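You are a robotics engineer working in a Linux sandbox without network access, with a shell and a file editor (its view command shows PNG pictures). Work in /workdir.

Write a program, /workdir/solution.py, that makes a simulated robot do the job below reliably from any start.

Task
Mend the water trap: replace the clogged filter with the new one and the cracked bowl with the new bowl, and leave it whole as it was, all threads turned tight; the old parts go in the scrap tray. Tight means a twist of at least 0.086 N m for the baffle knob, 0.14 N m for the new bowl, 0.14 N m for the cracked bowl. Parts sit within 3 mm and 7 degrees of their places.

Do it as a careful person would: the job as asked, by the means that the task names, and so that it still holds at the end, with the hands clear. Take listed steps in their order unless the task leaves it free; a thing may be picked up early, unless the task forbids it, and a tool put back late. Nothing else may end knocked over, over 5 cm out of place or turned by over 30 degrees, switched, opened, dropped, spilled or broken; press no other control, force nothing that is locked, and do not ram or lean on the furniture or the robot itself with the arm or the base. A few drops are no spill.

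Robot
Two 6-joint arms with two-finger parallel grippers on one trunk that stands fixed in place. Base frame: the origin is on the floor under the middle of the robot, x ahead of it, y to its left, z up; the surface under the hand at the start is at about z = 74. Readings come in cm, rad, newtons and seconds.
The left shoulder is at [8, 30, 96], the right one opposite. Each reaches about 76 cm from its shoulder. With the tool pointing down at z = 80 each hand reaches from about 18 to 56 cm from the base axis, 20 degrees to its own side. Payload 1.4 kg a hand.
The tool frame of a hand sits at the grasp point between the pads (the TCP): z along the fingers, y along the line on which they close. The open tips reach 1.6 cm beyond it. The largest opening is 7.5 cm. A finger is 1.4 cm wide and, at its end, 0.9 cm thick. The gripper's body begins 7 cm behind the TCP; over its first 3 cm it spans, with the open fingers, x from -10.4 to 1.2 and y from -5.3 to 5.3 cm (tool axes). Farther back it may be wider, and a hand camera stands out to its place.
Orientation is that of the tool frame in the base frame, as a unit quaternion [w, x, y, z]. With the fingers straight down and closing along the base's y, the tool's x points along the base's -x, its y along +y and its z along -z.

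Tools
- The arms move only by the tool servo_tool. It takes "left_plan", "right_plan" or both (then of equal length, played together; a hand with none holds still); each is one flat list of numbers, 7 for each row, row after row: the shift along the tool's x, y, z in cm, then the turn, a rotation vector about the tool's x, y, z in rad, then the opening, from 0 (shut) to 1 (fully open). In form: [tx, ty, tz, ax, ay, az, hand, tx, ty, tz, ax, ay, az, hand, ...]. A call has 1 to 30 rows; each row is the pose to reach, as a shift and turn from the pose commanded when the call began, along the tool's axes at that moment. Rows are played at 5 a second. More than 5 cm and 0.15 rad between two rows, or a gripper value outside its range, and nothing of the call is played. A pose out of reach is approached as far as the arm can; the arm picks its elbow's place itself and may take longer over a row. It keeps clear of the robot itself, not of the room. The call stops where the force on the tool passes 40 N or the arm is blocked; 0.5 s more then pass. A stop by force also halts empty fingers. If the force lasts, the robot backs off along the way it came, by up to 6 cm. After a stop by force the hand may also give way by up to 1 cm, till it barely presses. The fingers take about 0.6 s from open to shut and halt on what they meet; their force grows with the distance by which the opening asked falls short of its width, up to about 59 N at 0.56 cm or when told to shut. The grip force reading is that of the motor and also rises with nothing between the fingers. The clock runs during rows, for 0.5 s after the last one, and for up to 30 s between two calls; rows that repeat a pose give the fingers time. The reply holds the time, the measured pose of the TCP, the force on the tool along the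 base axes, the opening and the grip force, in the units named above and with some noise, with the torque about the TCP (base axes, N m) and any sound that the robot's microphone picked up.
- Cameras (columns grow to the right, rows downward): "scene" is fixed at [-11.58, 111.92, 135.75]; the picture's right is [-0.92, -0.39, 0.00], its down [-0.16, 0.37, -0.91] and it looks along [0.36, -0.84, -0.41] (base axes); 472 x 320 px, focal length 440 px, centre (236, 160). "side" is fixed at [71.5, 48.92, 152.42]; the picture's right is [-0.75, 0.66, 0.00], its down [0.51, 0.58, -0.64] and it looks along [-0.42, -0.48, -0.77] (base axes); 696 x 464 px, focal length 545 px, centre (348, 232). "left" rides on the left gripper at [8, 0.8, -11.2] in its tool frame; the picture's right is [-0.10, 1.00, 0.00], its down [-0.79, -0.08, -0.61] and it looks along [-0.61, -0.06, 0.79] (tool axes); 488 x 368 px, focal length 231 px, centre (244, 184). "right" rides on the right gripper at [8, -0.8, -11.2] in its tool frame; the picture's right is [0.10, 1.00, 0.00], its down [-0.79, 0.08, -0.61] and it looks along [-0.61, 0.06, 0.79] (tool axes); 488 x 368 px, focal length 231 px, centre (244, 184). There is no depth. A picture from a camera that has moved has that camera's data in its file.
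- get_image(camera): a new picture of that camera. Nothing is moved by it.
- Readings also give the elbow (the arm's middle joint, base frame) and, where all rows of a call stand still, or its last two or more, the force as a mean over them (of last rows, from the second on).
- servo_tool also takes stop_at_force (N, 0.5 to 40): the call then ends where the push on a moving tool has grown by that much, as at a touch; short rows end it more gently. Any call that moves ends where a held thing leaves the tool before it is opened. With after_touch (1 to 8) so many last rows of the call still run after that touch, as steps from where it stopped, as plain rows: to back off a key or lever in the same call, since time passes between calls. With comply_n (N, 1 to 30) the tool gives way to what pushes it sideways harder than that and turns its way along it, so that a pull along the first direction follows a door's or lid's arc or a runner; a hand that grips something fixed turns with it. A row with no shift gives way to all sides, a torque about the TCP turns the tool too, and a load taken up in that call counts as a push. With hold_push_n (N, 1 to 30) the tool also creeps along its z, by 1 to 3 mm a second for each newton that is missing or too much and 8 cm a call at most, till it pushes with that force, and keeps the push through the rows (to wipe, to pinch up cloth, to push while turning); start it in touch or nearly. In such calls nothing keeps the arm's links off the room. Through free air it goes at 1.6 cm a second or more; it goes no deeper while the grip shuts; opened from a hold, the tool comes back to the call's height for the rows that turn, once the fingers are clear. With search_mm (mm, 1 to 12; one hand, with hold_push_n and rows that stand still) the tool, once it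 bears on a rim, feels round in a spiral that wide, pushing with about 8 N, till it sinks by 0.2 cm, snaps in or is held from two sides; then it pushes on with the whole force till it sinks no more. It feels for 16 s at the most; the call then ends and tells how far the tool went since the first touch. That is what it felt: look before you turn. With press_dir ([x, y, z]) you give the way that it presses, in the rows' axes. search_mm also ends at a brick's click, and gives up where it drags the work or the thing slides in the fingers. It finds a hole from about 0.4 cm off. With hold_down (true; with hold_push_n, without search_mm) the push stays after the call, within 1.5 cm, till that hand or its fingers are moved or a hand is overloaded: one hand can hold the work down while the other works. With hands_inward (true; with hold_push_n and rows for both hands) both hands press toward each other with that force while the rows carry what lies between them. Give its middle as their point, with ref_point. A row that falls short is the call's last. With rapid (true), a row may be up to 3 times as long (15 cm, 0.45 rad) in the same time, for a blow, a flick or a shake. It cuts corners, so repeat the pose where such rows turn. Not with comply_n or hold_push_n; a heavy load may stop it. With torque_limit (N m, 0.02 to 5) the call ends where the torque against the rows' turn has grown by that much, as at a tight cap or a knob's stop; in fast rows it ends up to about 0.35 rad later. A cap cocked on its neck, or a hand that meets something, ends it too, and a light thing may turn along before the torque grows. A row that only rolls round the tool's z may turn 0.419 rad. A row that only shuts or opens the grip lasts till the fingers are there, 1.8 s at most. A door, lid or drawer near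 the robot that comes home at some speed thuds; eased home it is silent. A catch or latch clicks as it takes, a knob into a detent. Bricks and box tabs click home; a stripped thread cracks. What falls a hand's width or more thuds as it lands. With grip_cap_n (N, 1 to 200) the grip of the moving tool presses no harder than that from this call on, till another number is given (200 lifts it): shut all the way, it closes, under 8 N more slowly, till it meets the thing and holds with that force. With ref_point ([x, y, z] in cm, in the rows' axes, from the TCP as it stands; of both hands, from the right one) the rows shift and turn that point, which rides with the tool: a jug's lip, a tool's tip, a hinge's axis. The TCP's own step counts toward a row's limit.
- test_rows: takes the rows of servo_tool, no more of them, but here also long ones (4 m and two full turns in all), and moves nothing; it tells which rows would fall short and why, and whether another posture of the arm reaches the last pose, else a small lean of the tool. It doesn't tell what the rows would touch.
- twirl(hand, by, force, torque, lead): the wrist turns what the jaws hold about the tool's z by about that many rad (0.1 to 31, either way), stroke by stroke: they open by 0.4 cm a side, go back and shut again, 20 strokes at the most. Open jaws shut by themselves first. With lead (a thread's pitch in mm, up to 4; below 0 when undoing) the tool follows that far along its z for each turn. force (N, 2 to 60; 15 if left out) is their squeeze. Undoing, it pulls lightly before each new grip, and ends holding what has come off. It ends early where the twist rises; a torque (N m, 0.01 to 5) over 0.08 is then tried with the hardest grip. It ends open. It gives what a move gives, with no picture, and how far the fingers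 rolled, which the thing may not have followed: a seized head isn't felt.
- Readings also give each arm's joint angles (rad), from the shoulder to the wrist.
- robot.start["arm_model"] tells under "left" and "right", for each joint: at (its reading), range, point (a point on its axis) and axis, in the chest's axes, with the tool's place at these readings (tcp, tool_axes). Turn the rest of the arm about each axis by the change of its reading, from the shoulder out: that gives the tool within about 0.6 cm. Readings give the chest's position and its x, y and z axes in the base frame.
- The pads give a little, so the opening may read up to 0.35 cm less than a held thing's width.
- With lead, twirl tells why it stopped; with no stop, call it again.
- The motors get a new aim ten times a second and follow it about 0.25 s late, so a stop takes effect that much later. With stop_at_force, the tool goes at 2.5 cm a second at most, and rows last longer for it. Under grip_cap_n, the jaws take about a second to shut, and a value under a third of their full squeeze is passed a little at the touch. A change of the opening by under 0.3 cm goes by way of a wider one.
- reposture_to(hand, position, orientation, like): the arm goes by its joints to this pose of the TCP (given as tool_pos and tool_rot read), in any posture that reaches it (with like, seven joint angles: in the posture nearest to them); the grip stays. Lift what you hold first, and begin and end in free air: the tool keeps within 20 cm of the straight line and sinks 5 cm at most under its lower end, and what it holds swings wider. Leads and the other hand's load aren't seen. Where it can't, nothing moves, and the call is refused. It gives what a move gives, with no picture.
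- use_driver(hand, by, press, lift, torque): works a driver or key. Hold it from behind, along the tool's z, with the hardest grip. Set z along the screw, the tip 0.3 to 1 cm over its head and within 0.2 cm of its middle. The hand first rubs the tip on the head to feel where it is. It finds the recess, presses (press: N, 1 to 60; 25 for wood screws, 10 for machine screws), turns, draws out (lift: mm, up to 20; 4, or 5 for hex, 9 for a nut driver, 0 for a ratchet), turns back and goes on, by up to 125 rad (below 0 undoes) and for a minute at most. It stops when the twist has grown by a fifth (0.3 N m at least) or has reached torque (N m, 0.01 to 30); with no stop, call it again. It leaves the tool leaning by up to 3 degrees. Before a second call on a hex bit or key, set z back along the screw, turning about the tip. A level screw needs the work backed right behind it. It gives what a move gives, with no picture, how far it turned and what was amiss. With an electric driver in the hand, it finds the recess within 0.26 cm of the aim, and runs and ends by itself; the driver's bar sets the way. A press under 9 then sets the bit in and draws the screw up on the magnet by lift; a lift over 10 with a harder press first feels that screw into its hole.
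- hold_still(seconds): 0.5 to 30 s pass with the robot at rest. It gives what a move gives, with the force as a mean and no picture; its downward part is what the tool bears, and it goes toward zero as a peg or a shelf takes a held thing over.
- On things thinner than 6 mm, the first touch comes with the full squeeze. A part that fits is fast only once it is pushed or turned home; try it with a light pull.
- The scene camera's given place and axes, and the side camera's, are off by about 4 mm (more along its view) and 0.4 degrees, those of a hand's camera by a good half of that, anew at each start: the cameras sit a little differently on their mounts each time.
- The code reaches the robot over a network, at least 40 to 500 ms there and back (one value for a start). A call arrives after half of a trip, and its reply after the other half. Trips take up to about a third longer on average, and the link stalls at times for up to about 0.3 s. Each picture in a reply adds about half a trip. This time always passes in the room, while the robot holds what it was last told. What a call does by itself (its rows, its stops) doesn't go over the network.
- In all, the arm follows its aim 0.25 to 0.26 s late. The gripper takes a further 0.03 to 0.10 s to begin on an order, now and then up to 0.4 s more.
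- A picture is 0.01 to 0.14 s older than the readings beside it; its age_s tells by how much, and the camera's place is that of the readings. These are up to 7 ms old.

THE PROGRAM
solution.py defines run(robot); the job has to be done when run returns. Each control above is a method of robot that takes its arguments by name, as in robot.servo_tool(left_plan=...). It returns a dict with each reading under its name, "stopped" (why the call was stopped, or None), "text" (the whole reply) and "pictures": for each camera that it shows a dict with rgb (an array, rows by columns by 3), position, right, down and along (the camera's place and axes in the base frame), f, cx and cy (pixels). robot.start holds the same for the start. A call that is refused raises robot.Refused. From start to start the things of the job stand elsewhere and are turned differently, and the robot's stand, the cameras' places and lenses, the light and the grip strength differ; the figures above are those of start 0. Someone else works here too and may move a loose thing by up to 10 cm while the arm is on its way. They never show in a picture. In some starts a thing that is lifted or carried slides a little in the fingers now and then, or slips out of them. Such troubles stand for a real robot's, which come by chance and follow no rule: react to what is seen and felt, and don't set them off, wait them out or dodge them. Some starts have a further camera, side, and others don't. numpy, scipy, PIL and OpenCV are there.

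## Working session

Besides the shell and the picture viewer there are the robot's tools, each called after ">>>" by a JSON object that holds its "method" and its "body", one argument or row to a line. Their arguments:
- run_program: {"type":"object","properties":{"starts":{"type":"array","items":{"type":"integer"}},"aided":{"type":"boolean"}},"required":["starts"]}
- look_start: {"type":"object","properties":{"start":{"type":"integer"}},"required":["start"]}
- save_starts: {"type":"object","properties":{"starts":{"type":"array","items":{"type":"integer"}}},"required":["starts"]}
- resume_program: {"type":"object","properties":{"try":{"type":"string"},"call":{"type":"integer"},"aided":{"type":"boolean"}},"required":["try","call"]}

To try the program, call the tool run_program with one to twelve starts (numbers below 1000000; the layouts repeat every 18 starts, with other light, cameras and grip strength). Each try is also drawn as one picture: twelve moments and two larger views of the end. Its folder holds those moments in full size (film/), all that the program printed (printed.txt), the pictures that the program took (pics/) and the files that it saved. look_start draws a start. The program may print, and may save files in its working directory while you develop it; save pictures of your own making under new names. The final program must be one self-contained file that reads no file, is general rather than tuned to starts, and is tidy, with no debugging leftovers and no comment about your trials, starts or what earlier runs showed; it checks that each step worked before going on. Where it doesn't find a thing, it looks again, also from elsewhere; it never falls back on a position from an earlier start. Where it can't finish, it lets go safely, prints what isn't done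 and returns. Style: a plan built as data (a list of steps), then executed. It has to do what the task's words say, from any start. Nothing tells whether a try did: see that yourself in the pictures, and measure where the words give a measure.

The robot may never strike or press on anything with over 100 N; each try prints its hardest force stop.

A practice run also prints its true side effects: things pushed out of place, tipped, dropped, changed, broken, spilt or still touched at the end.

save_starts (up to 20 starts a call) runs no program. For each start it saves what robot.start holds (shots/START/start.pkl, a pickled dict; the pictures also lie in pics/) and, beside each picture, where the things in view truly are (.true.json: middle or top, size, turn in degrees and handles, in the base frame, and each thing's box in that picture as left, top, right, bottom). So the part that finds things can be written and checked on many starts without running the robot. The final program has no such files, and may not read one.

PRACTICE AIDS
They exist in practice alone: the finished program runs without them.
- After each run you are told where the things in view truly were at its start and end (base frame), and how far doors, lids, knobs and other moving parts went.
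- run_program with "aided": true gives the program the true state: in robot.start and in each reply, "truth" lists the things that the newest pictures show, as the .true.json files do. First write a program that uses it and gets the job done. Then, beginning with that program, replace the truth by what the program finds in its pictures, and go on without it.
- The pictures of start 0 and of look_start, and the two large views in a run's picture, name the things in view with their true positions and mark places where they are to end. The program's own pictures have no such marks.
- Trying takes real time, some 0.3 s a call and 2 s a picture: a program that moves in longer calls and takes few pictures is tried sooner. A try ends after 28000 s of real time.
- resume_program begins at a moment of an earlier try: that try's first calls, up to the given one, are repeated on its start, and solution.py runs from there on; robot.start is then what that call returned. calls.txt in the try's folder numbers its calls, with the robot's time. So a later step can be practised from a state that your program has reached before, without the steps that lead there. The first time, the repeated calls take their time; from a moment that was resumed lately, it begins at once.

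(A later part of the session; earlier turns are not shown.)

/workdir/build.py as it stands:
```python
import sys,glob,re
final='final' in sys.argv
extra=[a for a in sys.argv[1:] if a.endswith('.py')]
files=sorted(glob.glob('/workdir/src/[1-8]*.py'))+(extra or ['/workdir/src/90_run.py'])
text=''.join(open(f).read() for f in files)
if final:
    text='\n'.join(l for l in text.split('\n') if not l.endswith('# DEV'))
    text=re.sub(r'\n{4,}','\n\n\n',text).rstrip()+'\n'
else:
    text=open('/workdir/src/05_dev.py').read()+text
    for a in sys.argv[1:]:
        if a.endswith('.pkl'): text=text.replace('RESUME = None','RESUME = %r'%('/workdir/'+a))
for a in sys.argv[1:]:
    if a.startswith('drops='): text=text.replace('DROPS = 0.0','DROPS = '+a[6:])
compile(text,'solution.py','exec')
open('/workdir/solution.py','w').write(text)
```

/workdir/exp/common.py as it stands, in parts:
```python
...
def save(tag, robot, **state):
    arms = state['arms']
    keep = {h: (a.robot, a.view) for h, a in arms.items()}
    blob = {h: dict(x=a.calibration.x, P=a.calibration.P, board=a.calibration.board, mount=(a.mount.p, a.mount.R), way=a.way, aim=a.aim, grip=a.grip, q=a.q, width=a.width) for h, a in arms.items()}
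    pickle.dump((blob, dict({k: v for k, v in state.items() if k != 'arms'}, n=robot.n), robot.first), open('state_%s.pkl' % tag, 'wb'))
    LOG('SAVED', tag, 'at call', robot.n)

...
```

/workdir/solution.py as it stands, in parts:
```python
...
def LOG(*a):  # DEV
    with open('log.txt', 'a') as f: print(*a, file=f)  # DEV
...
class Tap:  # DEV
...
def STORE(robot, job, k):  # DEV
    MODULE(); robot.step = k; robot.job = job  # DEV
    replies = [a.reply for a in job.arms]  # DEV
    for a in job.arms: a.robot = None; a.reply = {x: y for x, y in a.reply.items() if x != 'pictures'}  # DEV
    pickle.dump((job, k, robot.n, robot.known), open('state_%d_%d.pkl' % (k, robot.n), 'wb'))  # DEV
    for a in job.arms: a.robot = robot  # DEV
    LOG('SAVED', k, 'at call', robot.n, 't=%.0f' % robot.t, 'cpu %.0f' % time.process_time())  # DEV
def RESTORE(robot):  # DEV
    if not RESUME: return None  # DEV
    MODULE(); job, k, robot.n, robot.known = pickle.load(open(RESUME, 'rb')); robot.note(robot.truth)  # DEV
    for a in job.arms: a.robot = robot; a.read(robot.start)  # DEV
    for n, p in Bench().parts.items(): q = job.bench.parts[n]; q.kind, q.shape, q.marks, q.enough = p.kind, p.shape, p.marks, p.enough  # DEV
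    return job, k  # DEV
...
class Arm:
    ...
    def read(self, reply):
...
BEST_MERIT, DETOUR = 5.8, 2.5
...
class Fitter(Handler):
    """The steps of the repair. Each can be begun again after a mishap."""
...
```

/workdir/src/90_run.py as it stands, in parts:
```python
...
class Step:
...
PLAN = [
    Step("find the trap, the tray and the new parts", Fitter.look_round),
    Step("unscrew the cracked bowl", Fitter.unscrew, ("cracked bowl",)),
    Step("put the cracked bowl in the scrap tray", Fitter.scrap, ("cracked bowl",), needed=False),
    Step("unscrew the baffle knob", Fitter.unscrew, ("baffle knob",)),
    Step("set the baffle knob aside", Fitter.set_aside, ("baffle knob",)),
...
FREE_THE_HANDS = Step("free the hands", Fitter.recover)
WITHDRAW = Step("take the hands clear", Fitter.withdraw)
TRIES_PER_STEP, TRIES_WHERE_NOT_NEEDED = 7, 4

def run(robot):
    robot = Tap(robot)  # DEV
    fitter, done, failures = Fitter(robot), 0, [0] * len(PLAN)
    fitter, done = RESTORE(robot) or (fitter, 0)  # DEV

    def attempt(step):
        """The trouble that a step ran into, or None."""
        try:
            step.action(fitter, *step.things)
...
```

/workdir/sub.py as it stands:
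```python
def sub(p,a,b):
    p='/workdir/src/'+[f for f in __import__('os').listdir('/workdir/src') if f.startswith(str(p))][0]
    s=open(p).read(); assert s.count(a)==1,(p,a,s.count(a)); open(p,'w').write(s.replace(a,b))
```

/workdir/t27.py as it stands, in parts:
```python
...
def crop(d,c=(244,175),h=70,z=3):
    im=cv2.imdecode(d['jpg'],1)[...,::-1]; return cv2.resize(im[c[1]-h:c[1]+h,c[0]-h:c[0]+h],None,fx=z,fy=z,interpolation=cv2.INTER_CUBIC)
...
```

```bash
cd /workdir && python3 - <<'EOF'
p='src/90_run.py'
s=open(p).read()
head=s[:s.index('def run(robot):')]
new='''def attempt(fitter, step, tries=1):
    """None once a step has worked within so many tries, else the last trouble that it ran into."""
    for _ in range(tries):
        try:
            step.action(fitter, *step.things)
            return None
        except Exception as error:
            trouble = error
            print(f"Trouble while trying to {step.words}: {trouble}")
            LOG('TROUBLE', step.words, trouble, '' if isinstance(trouble, Trouble) else 'UNEXPECTED ' + __import__('traceback').format_exc())  # DEV
    return trouble


def run(robot):
    robot = Tap(robot)  # DEV
    fitter, done, failures = Fitter(robot), 0, [0] * len(PLAN)
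    fitter, done = RESTORE(robot) or (fitter, 0)  # DEV
    while done < len(PLAN) and failures[done] < TRIES_PER_STEP:
        step = PLAN[done]
        LOG('=====', done, step.words); STORE(robot, fitter, done)  # DEV
        trouble = attempt(fitter, step)
        if trouble is None:
            done += 1
            continue
        failures[done] += 1
        put_off = not step.needed and failures[done] >= TRIES_WHERE_NOT_NEEDED
        done += 1 if put_off else -getattr(trouble, "back", 0)
        attempt(fitter, FREE_THE_HANDS, tries=3)
    left = PLAN[done:]
    if attempt(fitter, WITHDRAW, tries=3):
        left.append(WITHDRAW)
    print("Not done: " + "; ".join(step.words for step in left) if left else "The water trap is mended.")
'''
open(p,'w').write(head+new)
EOF
python3 build.py final && python3 t52.py && md5sum solution.py && cp solution.py old/solution_final_b.py && diff old/solution_final_a.py solution.py; python3 - <<'EOF'
# executor check with stand-in steps
import types
ns={}; exec(open('/workdir/solution.py').read(), ns)
Step,Trouble=ns['Step'],ns['Trouble']
class F:
    def __init__(s,r): s.n={}
def mk(name,fails,back=0):
    def f(s):
        s.n[name]=s.n.get(name,0)+1; print('  do',name)
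        if s.n[name]<=fails: raise Trouble('x',back)
    return f
ns['Fitter']=F
ns['FREE_THE_HANDS']=Step('free',mk('free',1)); ns['WITHDRAW']=Step('withdraw',mk('withdraw',1))
ns['PLAN']=[Step('a',mk('a',0)),Step('b',mk('b',1,1)),Step('c',mk('c',99),needed=False),Step('d',mk('d',0))]
ns['run'](None)
ns['WITHDRAW']=Step('withdraw',mk('withdraw',9)); ns['PLAN']=[Step('a',mk('a',99)),Step('b',mk('b',0))]; ns['TRIES_PER_STEP']=2
ns['run'](None)
EOF
```

```text
used once: ['__matmul__']
attr never read: ['back']
shadows in fetch {'attempt'}
lines 2370 longest [119, 119, 119, 119, 120, 120, 120, 120, 120, 120, 120, 120] 0
['open']
11bc70c7a52709d12eaca409d2a5deab  solution.py
1046c1046
<         """The things that someone may have moved."""
---
>         """The things that someone may have moved into a hand's way; the small ones in the tray lie below its rim."""
1048c1048
<         return [self.tray] + [part for part in parts if not self.in_tray(part.middle)]
---
>         return [self.tray] + [part for part in parts if part.kind is BOWL or not self.in_tray(part.middle)]
1384c1384,1385
<                 yield rough([self], part, guesses, around(0.3 + 0.45 * abs(radius), 0.18 if part.kind else 0.4))
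---
>                 shifts = around(0.3 + 0.45 * abs(radius), 0.18) if part.kind else around(radius, 0.4)
>                 yield rough([self], part, guesses, shifts)
1755a1757
> OVER_ALL_THINGS = 8.5
1797c1799
<         cost = -0.5 * np.minimum(gap, 2.5) + 0.5 * (part.kind is BOWL) * (half[0] - np.abs(spots[:, 0]))
---
>         cost = -0.5 * np.minimum(gap, 2.5) + 0.9 * (part.kind is BOWL) * (half[0] - np.abs(spots[:, 0]))
1981c1983
<         """Carries the held part to just over one of the sites. Gives that and the tool pose that sets it there."""
---
>         """Carries the held part over one of the sites. Gives that and the tool pose that sets it there."""
1989c1991
<             self.travel(arm, tool.moved(EZ * part.kind.rise))
---
>             self.travel(arm, self.raised(arm, tool, part.kind.rise, OVER_ALL_THINGS - site.p[2]))
2000a2003,2004
>         self.glide_to(arm, tool.moved(EZ * 0.8 * part.kind.rise))
>         arm.look()
2292,2296c2296,2304
<         """Makes sure that the tray stands where it was and holds both old parts."""
<         bench = self.bench
<         self.search(bench.tray)
<         for name in ("cracked bowl", "clogged filter"):
<             self.scrap(name)
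---
>         """Looks whether the tray still holds both old parts, and puts in what is missing."""
>         tray, old_parts = self.bench.tray, [self.bench.parts[name] for name in ("cracked bowl", "clogged filter")]
>         self.locate(tray)
>         sights = self.view_from_two_sides(tray.middle, 14.5)
>         for thing in (tray, *old_parts):
>             if thing.pose is None or support(sights, thing, thing.pose)[0] < 0:
>                 self.search(thing)
>         for part in old_parts:
>             self.scrap(part.name)
2335,2339c2343,2345
< def run(robot):
<     fitter, done, failures = Fitter(robot), 0, [0] * len(PLAN)
< 
<     def attempt(step):
<         """The trouble that a step ran into, or None."""
---
> def attempt(fitter, step, tries=1):
>     """None once a step has worked within so many tries, else the last trouble that it ran into."""
>     for _ in range(tries):
2342c2348,2350
<         except Exception as trouble:
---
>             return None
>         except Exception as error:
>             trouble = error
2344,2345c2352,2353
<             return trouble
<         return None
---
>     return trouble
> 
2346a2355,2356
> def run(robot):
>     fitter, done, failures = Fitter(robot), 0, [0] * len(PLAN)
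2349c2359
<         trouble = attempt(step)
---
>         trouble = attempt(fitter, step)
2356c2366
<         all(attempt(FREE_THE_HANDS) for _ in range(3))
---
>         attempt(fitter, FREE_THE_HANDS, tries=3)
2358c2368
<     if all(attempt(WITHDRAW) for _ in range(3)):
---
>     if attempt(fitter, WITHDRAW, tries=3):
  do a
  do b
Trouble while trying to b: x
  do free
Trouble while trying to free: x
  do free
  do a
  do b
  do c
Trouble while trying to c: x
  do free
  do c
Trouble while trying to c: x
  do free
  do c
Trouble while trying to c: x
  do free
  do c
Trouble while trying to c: x
  do free
  do d
  do withdraw
Trouble while trying to withdraw: x
  do withdraw
The water trap is mended.
  do a
Trouble while trying to a: x
  do free
Trouble while trying to free: x
  do free
  do a
Trouble while trying to a: x
  do free
  do withdraw
Trouble while trying to withdraw: x
  do withdraw
Trouble while trying to withdraw: x
  do withdraw
Trouble while trying to withdraw: x
Not done: a; b; withdraw
```

```bash
cd /workdir && python3 - <<'EOF'
from sub import sub
sub(60, "for attempt in range(8):", "for misses in range(8):")
sub(60, "part is part and not attempt:", "part is part and not misses:")
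sub(60, "leeway if attempt < 4 else np.pi, DETOUR + attempt)", "leeway if misses < 4 else np.pi, DETOUR + misses)")
EOF
grep -n 'attempt' src/[1-8]*.py; python3 build.py final && python3 t52.py && cp solution.py old/solution_final_b.py && md5sum solution.py; python3 -m pyflakes solution.py 2>&1 | head
```

```text
used once: ['__matmul__']
attr never read: ['back']
lines 2370 longest [119, 119, 119, 119, 120, 120, 120, 120, 120, 120, 120, 120] 0
['open']
bca72f4ecb004a085f647a10f4629b59  solution.py
python3.13: No module named pyflakes
```

>>> {"method": "run_program", "body": {
  "starts": [321,322,323,324,325,326]
}}

```text
start 321: the program ran to its end; ended at 1279 s after 500 calls; force stops 0; side effects: none; picture: runs/049_start321/film.png
truly, at the start (base frame, cm): new filter middle [39.9, -7.2, 76.2], turned 138.0 degrees; new bowl middle [34.8, 9.7, 78.6], turned 51.0 degrees; cracked bowl middle [30.5, -8.5, 81.6], turned -90.0 degrees; scrap tray top [31.0, -23.0, 75.4], turned -90.0 degrees; scrap tray middle [31.0, -23.0, 76.2], turned -90.0 degrees; water trap head middle [30.0, -8.5, 78.7], turned -90.0 degrees; repair board middle [35.5, -10.0, 75.0], turned -90.0 degrees; trap leaflet middle [68.9, -10.4, 87.3], turned -94.0 degrees
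truly, at the end (base frame, cm): swirl vane middle [30.5, -8.5, 78.6], turned -92.0 degrees; new filter middle [30.5, -8.5, 80.4], turned 135.0 degrees; baffle knob middle [30.5, -8.5, 82.3], turned -60.0 degrees; new bowl middle [30.5, -8.5, 81.6], turned 5.0 degrees; clogged filter middle [28.3, -21.6, 76.6], turned -59.0 degrees; cracked bowl middle [34.6, -23.0, 79.0], turned 136.0 degrees; scrap tray top [31.0, -23.0, 75.4], turned -90.0 degrees; scrap tray middle [31.0, -23.0, 76.2], turned -90.0 degrees; water trap head middle [30.0, -8.5, 78.7], turned -91.0 degrees; repair board middle [35.5, -10.0, 75.0], turned -90.0 degrees
The water trap is mended.

start 322: the program ran to its end; ended at 1252 s after 477 calls; force stops 0; side effects: none; picture: runs/049_start322/film.png
truly, at the start (base frame, cm): new filter middle [22.9, 14.7, 75.2], turned -39.0 degrees; new bowl middle [26.4, 5.6, 78.6], turned -175.0 degrees; cracked bowl middle [35.5, 6.5, 81.6], turned -90.0 degrees; scrap tray top [36.0, -8.0, 75.4], turned -90.0 degrees; water trap head middle [35.0, 6.5, 78.7], turned -90.0 degrees; scrap tray middle [36.0, -8.0, 76.2], turned -90.0 degrees; repair board middle [40.5, 5.0, 75.0], turned -90.0 degrees; trap leaflet middle [69.5, 5.0, 87.3], turned -90.0 degrees
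truly, at the end (base frame, cm): swirl vane middle [35.5, 6.5, 78.6], turned -91.0 degrees; new filter middle [35.5, 6.5, 80.4], turned -39.0 degrees; baffle knob middle [35.5, 6.5, 82.3], turned 44.0 degrees; new bowl middle [35.5, 6.5, 81.6], turned -175.0 degrees; clogged filter middle [38.6, -8.0, 76.6], turned 16.0 degrees; cracked bowl middle [31.9, -7.8, 79.0], turned 61.0 degrees; scrap tray top [36.0, -8.0, 75.4], turned -90.0 degrees; water trap head middle [35.1, 6.5, 78.7], turned -91.0 degrees; scrap tray middle [36.0, -8.0, 76.2], turned -90.0 degrees
The water trap is mended.

start 323: the program ran to its end; ended at 1285 s after 504 calls; force stops 0; side effects: none; picture: runs/049_start323/film.png
truly, at the start (base frame, cm): new filter middle [53.2, 1.2, 76.2], turned 135.0 degrees; new bowl middle [39.2, 14.2, 78.6], turned -131.0 degrees; cracked bowl middle [40.5, -3.5, 81.6], turned -90.0 degrees; scrap tray top [41.0, -18.0, 75.4], turned -90.0 degrees; scrap tray middle [41.0, -18.0, 76.2], turned -90.0 degrees; water trap head middle [40.0, -3.5, 78.7], turned -90.0 degrees; repair board middle [45.5, -5.0, 75.0], turned -90.0 degrees
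truly, at the end (base frame, cm): swirl vane middle [40.5, -3.5, 78.6], turned -91.0 degrees; new filter middle [40.5, -3.5, 80.4], turned 136.0 degrees; baffle knob middle [40.5, -3.5, 82.3], turned -11.0 degrees; new bowl middle [40.5, -3.5, 81.6], turned -87.0 degrees; clogged filter middle [38.6, -18.0, 76.6], turned -15.0 degrees; cracked bowl middle [45.0, -18.0, 79.0], turned -164.0 degrees; scrap tray top [41.0, -18.0, 75.4], turned -90.0 degrees; scrap tray middle [41.0, -18.0, 76.2], turned -90.0 degrees
The water trap is mended.

start 324: the program ran to its end; ended at 1371 s after 475 calls; force stops 0; side effects: none; picture: runs/049_start324/film.png
truly, at the start (base frame, cm): new filter middle [27.9, 35.4, 75.2], turned -115.0 degrees; new bowl middle [24.7, 21.6, 78.6], turned 123.0 degrees; cracked bowl middle [30.5, 11.5, 81.6], turned -90.0 degrees; scrap tray top [31.0, -3.0, 75.4], turned -90.0 degrees; scrap tray middle [31.0, -3.0, 76.2], turned -90.0 degrees; water trap head middle [30.0, 11.5, 78.7], turned -90.0 degrees; repair board middle [35.5, 10.0, 75.0], turned -90.0 degrees; trap leaflet middle [65.9, 9.9, 87.3], turned -91.0 degrees
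truly, at the end (base frame, cm): new filter middle [30.5, 11.5, 80.4], turned -117.0 degrees; new bowl middle [30.5, 11.5, 81.6], turned 122.0 degrees; clogged filter middle [28.4, -4.6, 76.6], turned -120.0 degrees; cracked bowl middle [34.8, -3.0, 79.0], turned -109.0 degrees; scrap tray top [31.0, -3.1, 75.4], turned -90.0 degrees; water trap head middle [30.0, 11.5, 78.7], turned -91.0 degrees; repair board middle [35.5, 10.0, 75.0], turned -90.0 degrees
The water trap is mended.

start 325: the program ran to its end; ended at 1216 s after 476 calls; force stops 0; side effects: none; picture: runs/049_start325/film.png
truly, at the start (base frame, cm): new filter middle [22.4, 21.4, 76.2], turned 140.0 degrees; new bowl middle [42.8, 12.6, 78.6], turned -15.0 degrees; cracked bowl middle [30.5, 6.5, 81.6], turned -90.0 degrees; scrap tray top [31.0, -8.0, 75.4], turned -90.0 degrees; water trap head middle [30.0, 6.5, 78.7], turned -90.0 degrees; scrap tray middle [31.0, -8.0, 76.2], turned -90.0 degrees; repair board middle [35.5, 5.0, 75.0], turned -90.0 degrees; trap leaflet middle [63.8, 4.2, 87.3], turned -95.0 degrees
truly, at the end (base frame, cm): new filter middle [30.5, 6.5, 80.4], turned 138.0 degrees; new bowl middle [30.5, 6.5, 81.6], turned -31.0 degrees; clogged filter middle [28.4, -9.7, 76.6], turned -105.0 degrees; cracked bowl middle [34.9, -8.3, 79.0], turned -131.0 degrees; scrap tray top [30.9, -8.1, 75.4], turned -90.0 degrees; scrap tray middle [30.9, -8.1, 76.2], turned -90.0 degrees; water trap head middle [30.0, 6.5, 78.7], turned -91.0 degrees
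The water trap is mended.

start 326: the program ran to its end; ended at 1306 s after 481 calls; force stops 0; side effects: none; picture: runs/049_start326/film.png
truly, at the start (base frame, cm): new filter middle [22.1, -6.9, 76.2], turned -167.0 degrees; new bowl middle [37.3, -4.5, 78.6], turned 55.0 degrees; cracked bowl middle [30.5, -3.5, 81.6], turned -90.0 degrees; scrap tray top [31.0, -18.0, 75.4], turned -90.0 degrees; water trap head middle [30.0, -3.5, 78.7], turned -90.0 degrees; scrap tray middle [31.0, -18.0, 76.2], turned -90.0 degrees; repair board middle [35.5, -5.0, 75.0], turned -90.0 degrees; trap leaflet middle [66.3, -5.6, 87.3], turned -91.0 degrees
truly, at the end (base frame, cm): swirl vane middle [30.5, -3.5, 78.6], turned -91.0 degrees; new filter middle [30.5, -3.5, 80.4], turned -140.0 degrees; baffle knob middle [30.5, -3.5, 82.3], turned -11.0 degrees; new bowl middle [30.5, -3.5, 81.6], turned 70.0 degrees; clogged filter middle [33.7, -18.0, 76.6], turned -91.0 degrees; cracked bowl middle [27.2, -17.0, 79.0], turned -33.0 degrees; scrap tray top [31.0, -18.0, 75.4], turned -90.0 degrees; scrap tray middle [31.0, -18.0, 76.2], turned -90.0 degrees; water trap head middle [30.1, -3.5, 78.7], turned -91.0 degrees
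The water trap is mended.
```

```bash
cd /workdir; cat t54.py; ls runs/049_start324 runs/049_start324/pics | tail -30; cat runs/049_start324/printed.txt; tail -5 runs/049_start324/calls.txt | cut -c1-200
```

```text
# montage of a try's own pictures: t54.py run from to step [crop]
import sys,glob
from PIL import Image, ImageDraw
run,lo,hi,st=sys.argv[1],int(sys.argv[2]),int(sys.argv[3]),int(sys.argv[4])
fs=[f for f in sorted(glob.glob(f'runs/{run}/pics/*.png')) if f.split('/')[-1].split('_')[1][:-4] in('left','right') and lo<=int(f.split('/')[-1].split('_')[0])<=hi][::st]
box=tuple(map(int,sys.argv[5].split(','))) if len(sys.argv)>5 else (124,20,364,260)
w,h=box[2]-box[0],box[3]-box[1]; z=float(sys.argv[6]) if len(sys.argv)>6 else 1; w,h=int(w*z),int(h*z); c=min(len(fs),1460//w); r=-(-len(fs)//c)
M=Image.new('RGB',(c*w,r*h))
for k,f in enumerate(fs):
    i=Image.open(f).convert('RGB').crop(box).resize((w,h),Image.LANCZOS); ImageDraw.Draw(i).text((2,2),f.split('/')[-1][:-4],fill=(255,255,0)); M.paste(i,(k%c*w,k//c*h))
M.save('view/m.png'); print(len(fs))
461_left.json
461_left.png
465_left.json
465_left.png
468_left.json
468_left.png
470_left.json
470_left.png
475_left.json
475_left.png
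478_left.json
478_left.png
480_left.json
480_left.png
483_left.json
483_left.png
491_left.json
491_left.png
499_left.json
499_left.png
510_left.json
510_left.png
521_left.json
521_left.png
523_left.json
523_left.png
525_left.json
525_left.png
528_left.json
528_left.png
The water trap is mended.
471 1360.7 s servo_tool
472 1361.8 s servo_tool
473 1362.2 s get_image
474 1370.0 s servo_tool
475 1371.1 s servo_tool
```

```bash
cd /workdir && cat > t59.py <<'EOF'
# per try: the view of the tight knob, the tight bowl, and the last view over the tray
import sys,glob
from PIL import Image, ImageDraw
runs=sorted(glob.glob('runs/%s*'%sys.argv[1]))
picks=[int(a) for a in sys.argv[2].split(',')]
w,h=290,219
M=Image.new('RGB',(len(picks)*w,len(runs)*h))
for r,run in enumerate(runs):
    fs=[f for f in sorted(glob.glob(run+'/pics/*.png')) if f.split('/')[-1].split('_')[1][:-4] in('left','right')]
    for c,k in enumerate(picks):
        f=fs[k]; i=Image.open(f).convert('RGB').crop((64,0,424,272)).resize((w,h),Image.LANCZOS)
        ImageDraw.Draw(i).text((2,2),run[9:]+' '+f.split('/')[-1][:-4],fill=(255,255,0)); M.paste(i,(c*w,r*h))
M.save('view/m.png')
EOF
python3 t59.py 049 -24,-4,-3,-2,-1
```

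```text
(no output)
```

View /workdir/view/m.png

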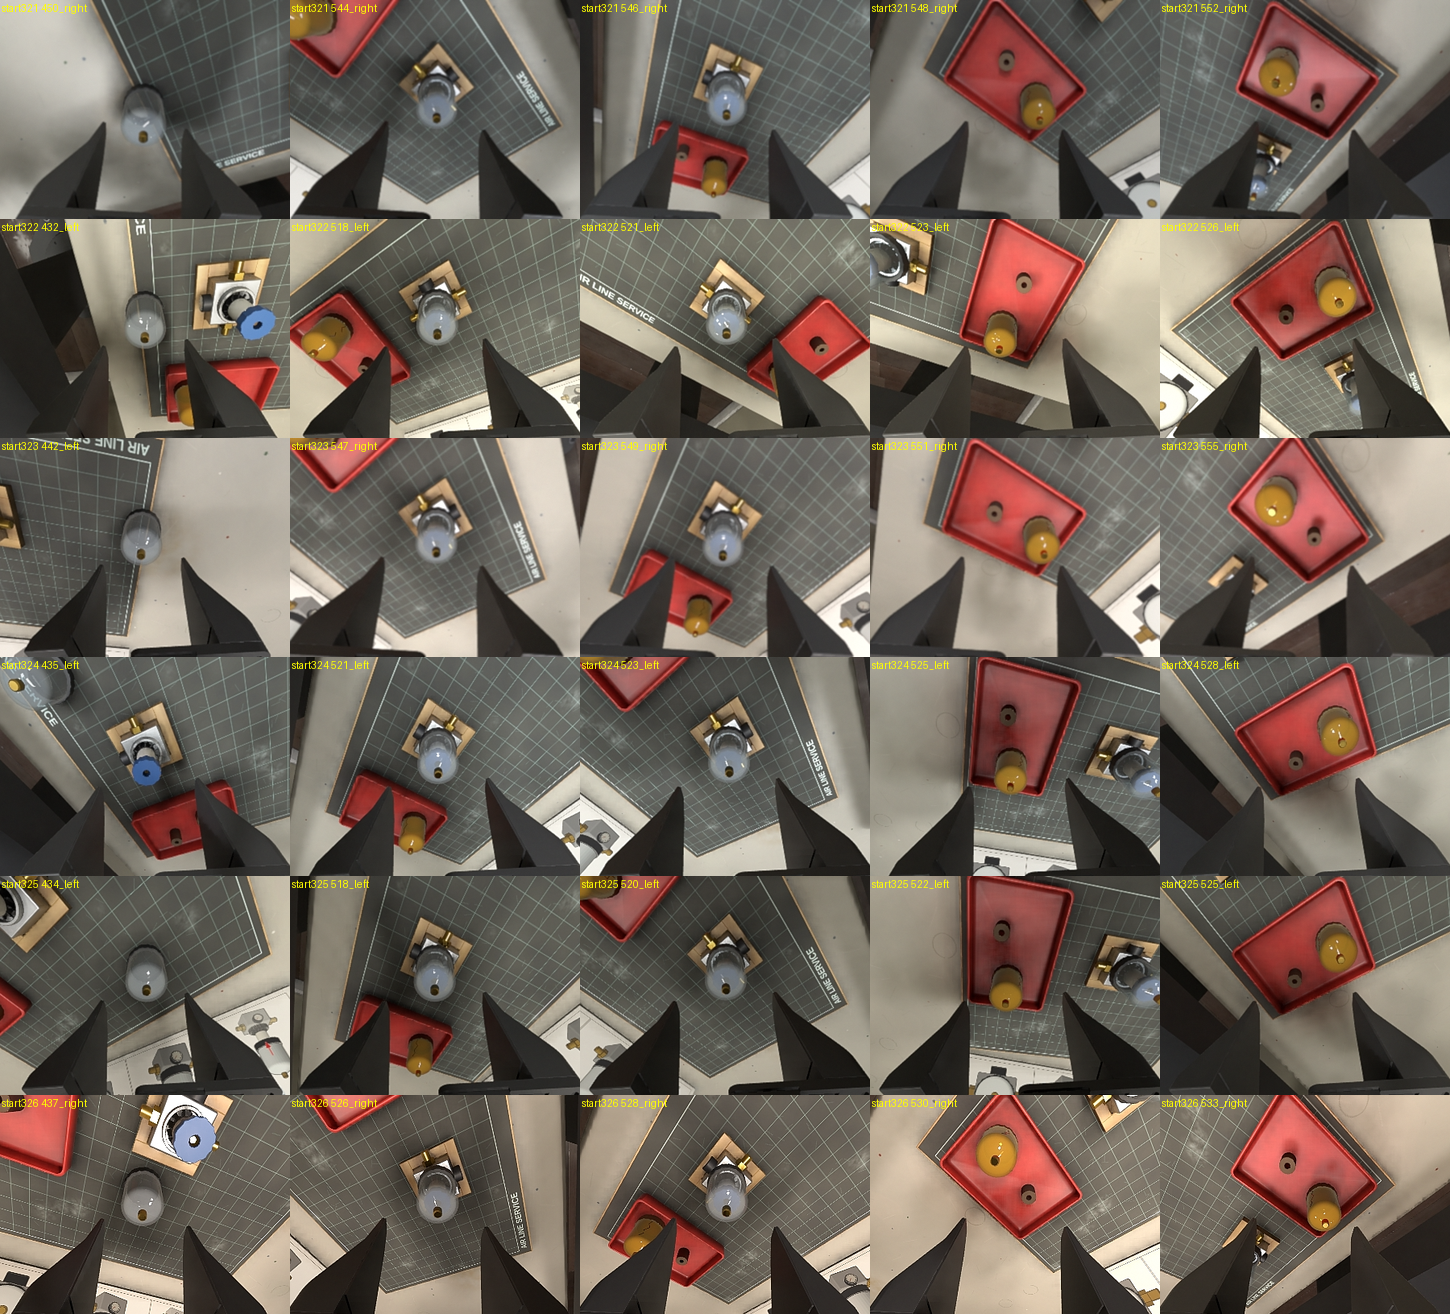

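>>> {"method": "run_program", "body": {
  "starts": [327,328,329,330,331,332]
}}

```text
start 327: the program ran to its end; ended at 1401 s after 514 calls; force stops 0; side effects: none; picture: runs/050_start327/film.png
truly, at the start (base frame, cm): new filter middle [38.0, 9.2, 76.2], turned -107.0 degrees; new bowl middle [50.0, -0.5, 78.6], turned 158.0 degrees; cracked bowl middle [40.5, -8.5, 81.6], turned -90.0 degrees; scrap tray top [41.0, -23.0, 75.4], turned -90.0 degrees; water trap head middle [40.1, -8.5, 78.7], turned -90.0 degrees; scrap tray middle [41.0, -23.0, 76.2], turned -90.0 degrees; repair board middle [45.5, -10.0, 75.0], turned -90.0 degrees
truly, at the end (base frame, cm): swirl vane middle [40.5, -8.4, 78.6], turned -90.0 degrees; new filter middle [40.5, -8.4, 80.4], turned -121.0 degrees; baffle knob middle [40.5, -8.5, 82.3], turned -17.0 degrees; new bowl middle [40.5, -8.5, 81.6], turned 158.0 degrees; clogged filter middle [38.6, -21.4, 76.6], turned -47.0 degrees; cracked bowl middle [44.8, -23.0, 79.0], turned -132.0 degrees; scrap tray top [41.0, -23.0, 75.4], turned -90.0 degrees; scrap tray middle [41.0, -23.0, 76.2], turned -90.0 degrees; water trap head middle [40.0, -8.4, 78.7], turned -91.0 degrees
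The water trap is mended.

start 328: the program ran to its end; ended at 1255 s after 482 calls; force stops 0; side effects: none; picture: runs/050_start328/film.png
truly, at the start (base frame, cm): new filter middle [42.9, -3.0, 76.2], turned -83.0 degrees; new bowl middle [45.6, 28.6, 77.6], turned 124.0 degrees; cracked bowl middle [40.5, 6.5, 81.6], turned -90.0 degrees; scrap tray top [52.2, 10.7, 75.4], turned 172.0 degrees; water trap head middle [40.0, 6.5, 78.7], turned -90.0 degrees; repair board middle [45.5, 5.0, 75.0], turned -90.0 degrees; scrap tray middle [52.2, 10.7, 76.2], turned 172.0 degrees
truly, at the end (base frame, cm): swirl vane middle [40.5, 6.5, 78.6], turned -92.0 degrees; new filter middle [40.5, 6.5, 80.4], turned -86.0 degrees; baffle knob middle [40.5, 6.5, 82.3], turned 5.0 degrees; new bowl middle [40.5, 6.5, 81.6], turned 122.0 degrees; clogged filter middle [50.3, 8.1, 76.6], turned -162.0 degrees; cracked bowl middle [52.8, 14.3, 79.0], turned -45.0 degrees; scrap tray top [52.2, 10.7, 75.4], turned 172.0 degrees
The water trap is mended.

start 329: the program ran to its end; ended at 1461 s after 487 calls; force stops 0; side effects: none; picture: runs/050_start329/film.png
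truly, at the start (base frame, cm): new filter middle [40.0, 33.7, 75.2], turned 122.0 degrees; new bowl middle [36.4, 21.1, 78.6], turned -33.0 degrees; cracked bowl middle [40.5, 11.5, 81.6], turned -90.0 degrees; scrap tray top [41.0, -3.0, 75.4], turned -90.0 degrees; water trap head middle [40.0, 11.5, 78.7], turned -90.0 degrees; scrap tray middle [41.0, -3.0, 76.2], turned -90.0 degrees; repair board middle [45.5, 10.0, 75.0], turned -90.0 degrees; trap leaflet middle [72.1, 9.7, 87.3], turned -91.0 degrees
truly, at the end (base frame, cm): swirl vane middle [40.4, 11.5, 78.6], turned -91.0 degrees; new filter middle [40.4, 11.5, 80.4], turned 118.0 degrees; baffle knob middle [40.5, 11.5, 82.3], turned 36.0 degrees; new bowl middle [40.5, 11.5, 81.6], turned -34.0 degrees; clogged filter middle [43.6, -3.3, 76.6], turned 1.0 degrees; cracked bowl middle [37.0, -3.0, 79.0], turned -86.0 degrees; scrap tray top [41.0, -3.0, 75.4], turned -90.0 degrees; water trap head middle [40.0, 11.5, 78.7], turned -91.0 degrees
The water trap is mended.

start 330: the program ran to its end; ended at 1457 s after 506 calls; force stops 0; side effects: none; picture: runs/050_start330/film.png
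truly, at the start (base frame, cm): new filter middle [38.6, 3.2, 76.2], turned -84.0 degrees; new bowl middle [36.9, 26.2, 76.1], turned 1.0 degrees; cracked bowl middle [45.5, 1.5, 81.6], turned -90.0 degrees; scrap tray top [46.0, -13.0, 75.4], turned -90.0 degrees; water trap head middle [45.0, 1.5, 78.7], turned -90.0 degrees; scrap tray middle [46.0, -13.0, 76.2], turned -90.0 degrees; repair board middle [50.5, 0.0, 75.0], turned -90.0 degrees
truly, at the end (base frame, cm): swirl vane middle [45.5, 1.5, 78.6], turned -91.0 degrees; new filter middle [45.5, 1.6, 80.4], turned -85.0 degrees; baffle knob middle [45.5, 1.5, 82.3], turned -38.0 degrees; new bowl middle [45.5, 1.5, 81.6], turned -36.0 degrees; clogged filter middle [48.4, -13.0, 76.6], turned -119.0 degrees; cracked bowl middle [42.1, -12.2, 79.0], turned -134.0 degrees; scrap tray top [46.0, -13.0, 75.4], turned -90.0 degrees; scrap tray middle [46.0, -13.0, 76.2], turned -90.0 degrees
The water trap is mended.

start 331: the program ran to its end; ended at 1455 s after 500 calls; force stops 0; side effects: none; picture: runs/050_start331/film.png
truly, at the start (base frame, cm): new filter middle [50.3, 5.5, 76.2], turned 138.0 degrees; new bowl middle [42.8, 6.7, 78.6], turned 139.0 degrees; cracked bowl middle [40.5, -8.5, 81.6], turned -90.0 degrees; scrap tray top [41.0, -23.0, 75.4], turned -90.0 degrees; water trap head middle [40.0, -8.5, 78.7], turned -90.0 degrees; scrap tray middle [41.0, -23.0, 76.2], turned -90.0 degrees; repair board middle [45.5, -10.0, 75.0], turned -90.0 degrees
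truly, at the end (base frame, cm): swirl vane middle [40.5, -8.5, 78.6], turned -91.0 degrees; new filter middle [40.5, -8.5, 80.4], turned -121.0 degrees; baffle knob middle [40.5, -8.5, 82.3], turned 8.0 degrees; new bowl middle [40.5, -8.5, 81.6], turned 139.0 degrees; clogged filter middle [38.2, -22.9, 76.6], turned 18.0 degrees; cracked bowl middle [44.8, -23.1, 79.0], turned -26.0 degrees; scrap tray top [41.0, -23.0, 75.4], turned -90.0 degrees; scrap tray middle [41.0, -23.0, 76.2], turned -90.0 degrees; water trap head middle [40.1, -8.5, 78.7], turned -91.0 degrees
The water trap is mended.

start 332: the program ran to its end; ended at 1419 s after 506 calls; force stops 0; side effects: none; picture: runs/050_start332/film.png
truly, at the start (base frame, cm): new filter middle [40.2, 24.4, 76.2], turned 71.0 degrees; new bowl middle [42.8, 14.4, 78.6], turned 171.0 degrees; cracked bowl middle [35.5, 11.5, 81.6], turned -90.0 degrees; scrap tray top [36.0, -3.0, 75.4], turned -90.0 degrees; scrap tray middle [36.0, -3.0, 76.2], turned -90.0 degrees; water trap head middle [35.0, 11.5, 78.7], turned -90.0 degrees; repair board middle [40.5, 10.0, 75.0], turned -90.0 degrees
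truly, at the end (base frame, cm): swirl vane middle [35.5, 11.5, 78.6], turned -91.0 degrees; new filter middle [35.5, 11.5, 80.4], turned 26.0 degrees; baffle knob middle [35.5, 11.5, 82.3], turned 1.0 degrees; new bowl middle [35.5, 11.5, 81.6], turned 170.0 degrees; clogged filter middle [38.7, -1.2, 76.6], turned -55.0 degrees; cracked bowl middle [32.3, -2.8, 79.0], turned -27.0 degrees; scrap tray top [36.0, -3.0, 75.4], turned -90.0 degrees; water trap head middle [35.1, 11.5, 78.7], turned -91.0 degrees; repair board middle [40.5, 10.0, 75.0], turned -90.0 degrees
The water trap is mended.
```

>>> {"method": "run_program", "body": {
  "starts": [333,334,335,336,337,338]
}}

```text
start 333: the program ran to its end; ended at 1212 s after 471 calls; force stops 0; side effects: none; picture: runs/051_start333/film.png
truly, at the start (base frame, cm): new filter middle [40.9, 6.5, 76.2], turned 25.0 degrees; new bowl middle [38.8, -4.4, 78.6], turned 83.0 degrees; cracked bowl middle [30.5, -3.5, 81.6], turned -90.0 degrees; scrap tray top [31.0, -18.0, 75.4], turned -90.0 degrees; scrap tray middle [31.0, -18.0, 76.2], turned -90.0 degrees; water trap head middle [30.0, -3.5, 78.7], turned -90.0 degrees; repair board middle [35.5, -5.0, 75.0], turned -90.0 degrees; trap leaflet middle [65.5, -5.1, 87.3], turned -90.0 degrees
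truly, at the end (base frame, cm): swirl vane middle [30.5, -3.5, 78.6], turned -92.0 degrees; new filter middle [30.5, -3.5, 80.4], turned 10.0 degrees; baffle knob middle [30.5, -3.5, 82.3], turned -82.0 degrees; new bowl middle [30.5, -3.5, 81.6], turned 97.0 degrees; clogged filter middle [33.5, -18.1, 76.6], turned -90.0 degrees; cracked bowl middle [27.0, -17.2, 79.0], turned -90.0 degrees; scrap tray top [31.0, -18.0, 75.4], turned -90.0 degrees; scrap tray middle [31.0, -18.0, 76.2], turned -90.0 degrees; water trap head middle [30.0, -3.5, 78.7], turned -91.0 degrees; repair board middle [35.5, -5.0, 75.0], turned -90.0 degrees
The water trap is mended.

start 334: the program ran to its end; ended at 1451 s after 505 calls; force stops 0; side effects: none; picture: runs/051_start334/film.png
truly, at the start (base frame, cm): new filter middle [52.6, 8.3, 76.2], turned -35.0 degrees; new bowl middle [56.5, 0.7, 78.6], turned -156.0 degrees; cracked bowl middle [45.5, -8.5, 81.6], turned -90.0 degrees; scrap tray top [46.0, -23.0, 75.4], turned -90.0 degrees; water trap head middle [45.1, -8.5, 78.7], turned -90.0 degrees; scrap tray middle [46.0, -23.0, 76.2], turned -90.0 degrees; repair board middle [50.5, -10.0, 75.0], turned -90.0 degrees
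truly, at the end (base frame, cm): swirl vane middle [45.5, -8.5, 78.6], turned -91.0 degrees; new filter middle [45.5, -8.5, 80.4], turned -52.0 degrees; baffle knob middle [45.5, -8.5, 82.3], turned -22.0 degrees; new bowl middle [45.5, -8.5, 81.6], turned -157.0 degrees; clogged filter middle [48.9, -22.9, 76.6], turned -75.0 degrees; cracked bowl middle [42.1, -22.9, 79.0], turned 136.0 degrees; scrap tray top [46.0, -23.0, 75.4], turned -90.0 degrees; scrap tray middle [46.0, -23.0, 76.2], turned -90.0 degrees
The water trap is mended.

start 335: the program ran to its end; ended at 1510 s after 499 calls; force stops 0; side effects: none; picture: runs/051_start335/film.png
truly, at the start (base frame, cm): new filter middle [41.1, 9.8, 76.2], turned -179.0 degrees; new bowl middle [30.2, 24.4, 78.6], turned -152.0 degrees; cracked bowl middle [30.5, 6.5, 81.6], turned -90.0 degrees; scrap tray top [31.0, -8.0, 75.4], turned -90.0 degrees; scrap tray middle [31.0, -8.0, 76.2], turned -90.0 degrees; water trap head middle [30.0, 6.5, 78.7], turned -90.0 degrees; repair board middle [35.5, 5.0, 75.0], turned -90.0 degrees; trap leaflet middle [63.8, 4.3, 87.3], turned -88.0 degrees
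truly, at the end (base frame, cm): new filter middle [30.4, 6.5, 80.4], turned 179.0 degrees; baffle knob middle [30.5, 6.5, 82.3], turned -25.0 degrees; new bowl middle [30.5, 6.5, 81.6], turned -153.0 degrees; clogged filter middle [28.3, -9.6, 76.6], turned -135.0 degrees; cracked bowl middle [34.8, -7.8, 79.0], turned -112.0 degrees; scrap tray top [31.0, -8.0, 75.4], turned -90.0 degrees; scrap tray middle [31.0, -8.0, 76.2], turned -90.0 degrees; water trap head middle [30.0, 6.5, 78.7], turned -91.0 degrees
The water trap is mended.

start 336: the program ran to its end; ended at 1320 s after 502 calls; force stops 0; side effects: none; picture: runs/051_start336/film.png
truly, at the start (base frame, cm): new filter middle [45.7, 6.8, 76.2], turned 124.0 degrees; new bowl middle [35.7, 12.7, 78.6], turned 142.0 degrees; cracked bowl middle [35.5, -3.5, 81.6], turned -90.0 degrees; scrap tray top [36.0, -18.0, 75.4], turned -90.0 degrees; scrap tray middle [36.0, -18.0, 76.2], turned -90.0 degrees; water trap head middle [35.1, -3.5, 78.7], turned -90.0 degrees; repair board middle [40.5, -5.0, 75.0], turned -90.0 degrees; trap leaflet middle [70.0, -5.2, 87.3], turned -95.0 degrees
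truly, at the end (base frame, cm): swirl vane middle [35.5, -3.5, 78.6], turned -91.0 degrees; new filter middle [35.5, -3.5, 80.4], turned 123.0 degrees; baffle knob middle [35.5, -3.5, 82.3], turned 167.0 degrees; new bowl middle [35.5, -3.5, 81.6], turned 142.0 degrees; clogged filter middle [38.3, -19.7, 76.6], turned -105.0 degrees; cracked bowl middle [32.7, -17.8, 79.0], turned 67.0 degrees; scrap tray top [36.0, -18.0, 75.4], turned -90.0 degrees; scrap tray middle [36.0, -18.0, 76.2], turned -90.0 degrees
The water trap is mended.

start 337: the program ran to its end; ended at 1374 s after 489 calls; force stops 0; side effects: none; picture: runs/051_start337/film.png
truly, at the start (base frame, cm): new filter middle [28.2, 8.3, 76.2], turned 106.0 degrees; new bowl middle [26.8, 29.5, 77.6], turned -112.0 degrees; cracked bowl middle [35.5, 6.5, 81.6], turned -90.0 degrees; scrap tray top [36.0, -8.0, 75.4], turned -90.0 degrees; water trap head middle [35.0, 6.5, 78.7], turned -90.0 degrees; scrap tray middle [36.0, -8.0, 76.2], turned -90.0 degrees; repair board middle [40.5, 5.0, 75.0], turned -90.0 degrees; trap leaflet middle [70.1, 4.6, 87.3], turned -87.0 degrees
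truly, at the end (base frame, cm): new filter middle [35.5, 6.5, 80.4], turned 105.0 degrees; baffle knob middle [35.5, 6.5, 82.3], turned 21.0 degrees; new bowl middle [35.5, 6.5, 81.6], turned -113.0 degrees; clogged filter middle [38.6, -7.9, 76.6], turned 15.0 degrees; cracked bowl middle [32.1, -8.0, 79.0], turned 96.0 degrees; scrap tray top [36.0, -8.0, 75.4], turned -90.0 degrees; scrap tray middle [36.0, -8.0, 76.2], turned -90.0 degrees; water trap head middle [35.0, 6.5, 78.7], turned -91.0 degrees
The water trap is mended.

start 338: the program ran to its end; ended at 1252 s after 476 calls; force stops 0; side effects: none; picture: runs/051_start338/film.png
truly, at the start (base frame, cm): new filter middle [21.6, 27.6, 75.2], turned -87.0 degrees; new bowl middle [28.7, 23.0, 78.6], turned 38.0 degrees; cracked bowl middle [30.5, 6.5, 81.6], turned -90.0 degrees; scrap tray top [31.0, -8.0, 75.4], turned -90.0 degrees; water trap head middle [30.0, 6.5, 78.7], turned -90.0 degrees; scrap tray middle [31.0, -8.0, 76.2], turned -90.0 degrees; repair board middle [35.5, 5.0, 75.0], turned -90.0 degrees; trap leaflet middle [66.8, 4.8, 87.3], turned -86.0 degrees
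truly, at the end (base frame, cm): new filter middle [30.4, 6.5, 80.4], turned -88.0 degrees; baffle knob middle [30.5, 6.5, 82.3], turned 33.0 degrees; new bowl middle [30.5, 6.5, 81.6], turned 36.0 degrees; clogged filter middle [28.4, -9.6, 76.6], turned -134.0 degrees; cracked bowl middle [34.9, -7.7, 79.0], turned 37.0 degrees; scrap tray top [31.0, -8.0, 75.4], turned -90.0 degrees; scrap tray middle [31.0, -8.0, 76.2], turned -90.0 degrees; water trap head middle [30.0, 6.5, 78.7], turned -91.0 degrees
The water trap is mended.
```

```bash
cd /workdir && md5sum solution.py old/solution_final_b.py && cat runs/049*/printed.txt runs/050*/printed.txt runs/051*/printed.txt | sort | uniq -c; python3 t59.py 050 -24,-4,-3,-2,-1 && cp view/m.png view/m050.png && python3 t59.py 051 -24,-4,-3,-2,-1 && cp view/m.png view/m051.png; grep -n 'open(\|import \|trial\|start [0-9]\|earlier run' solution.py
```

```text
bca72f4ecb004a085f647a10f4629b59  solution.py
bca72f4ecb004a085f647a10f4629b59  old/solution_final_b.py
     18 The water trap is mended.
6:import functools
7:import itertools
8:from dataclasses import dataclass
10:import cv2
11:import numpy as np
12:from scipy import ndimage as ndi
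13:from scipy.linalg import block_diag
14:from scipy.optimize import least_squares
15:from scipy.spatial.transform import Rotation
```

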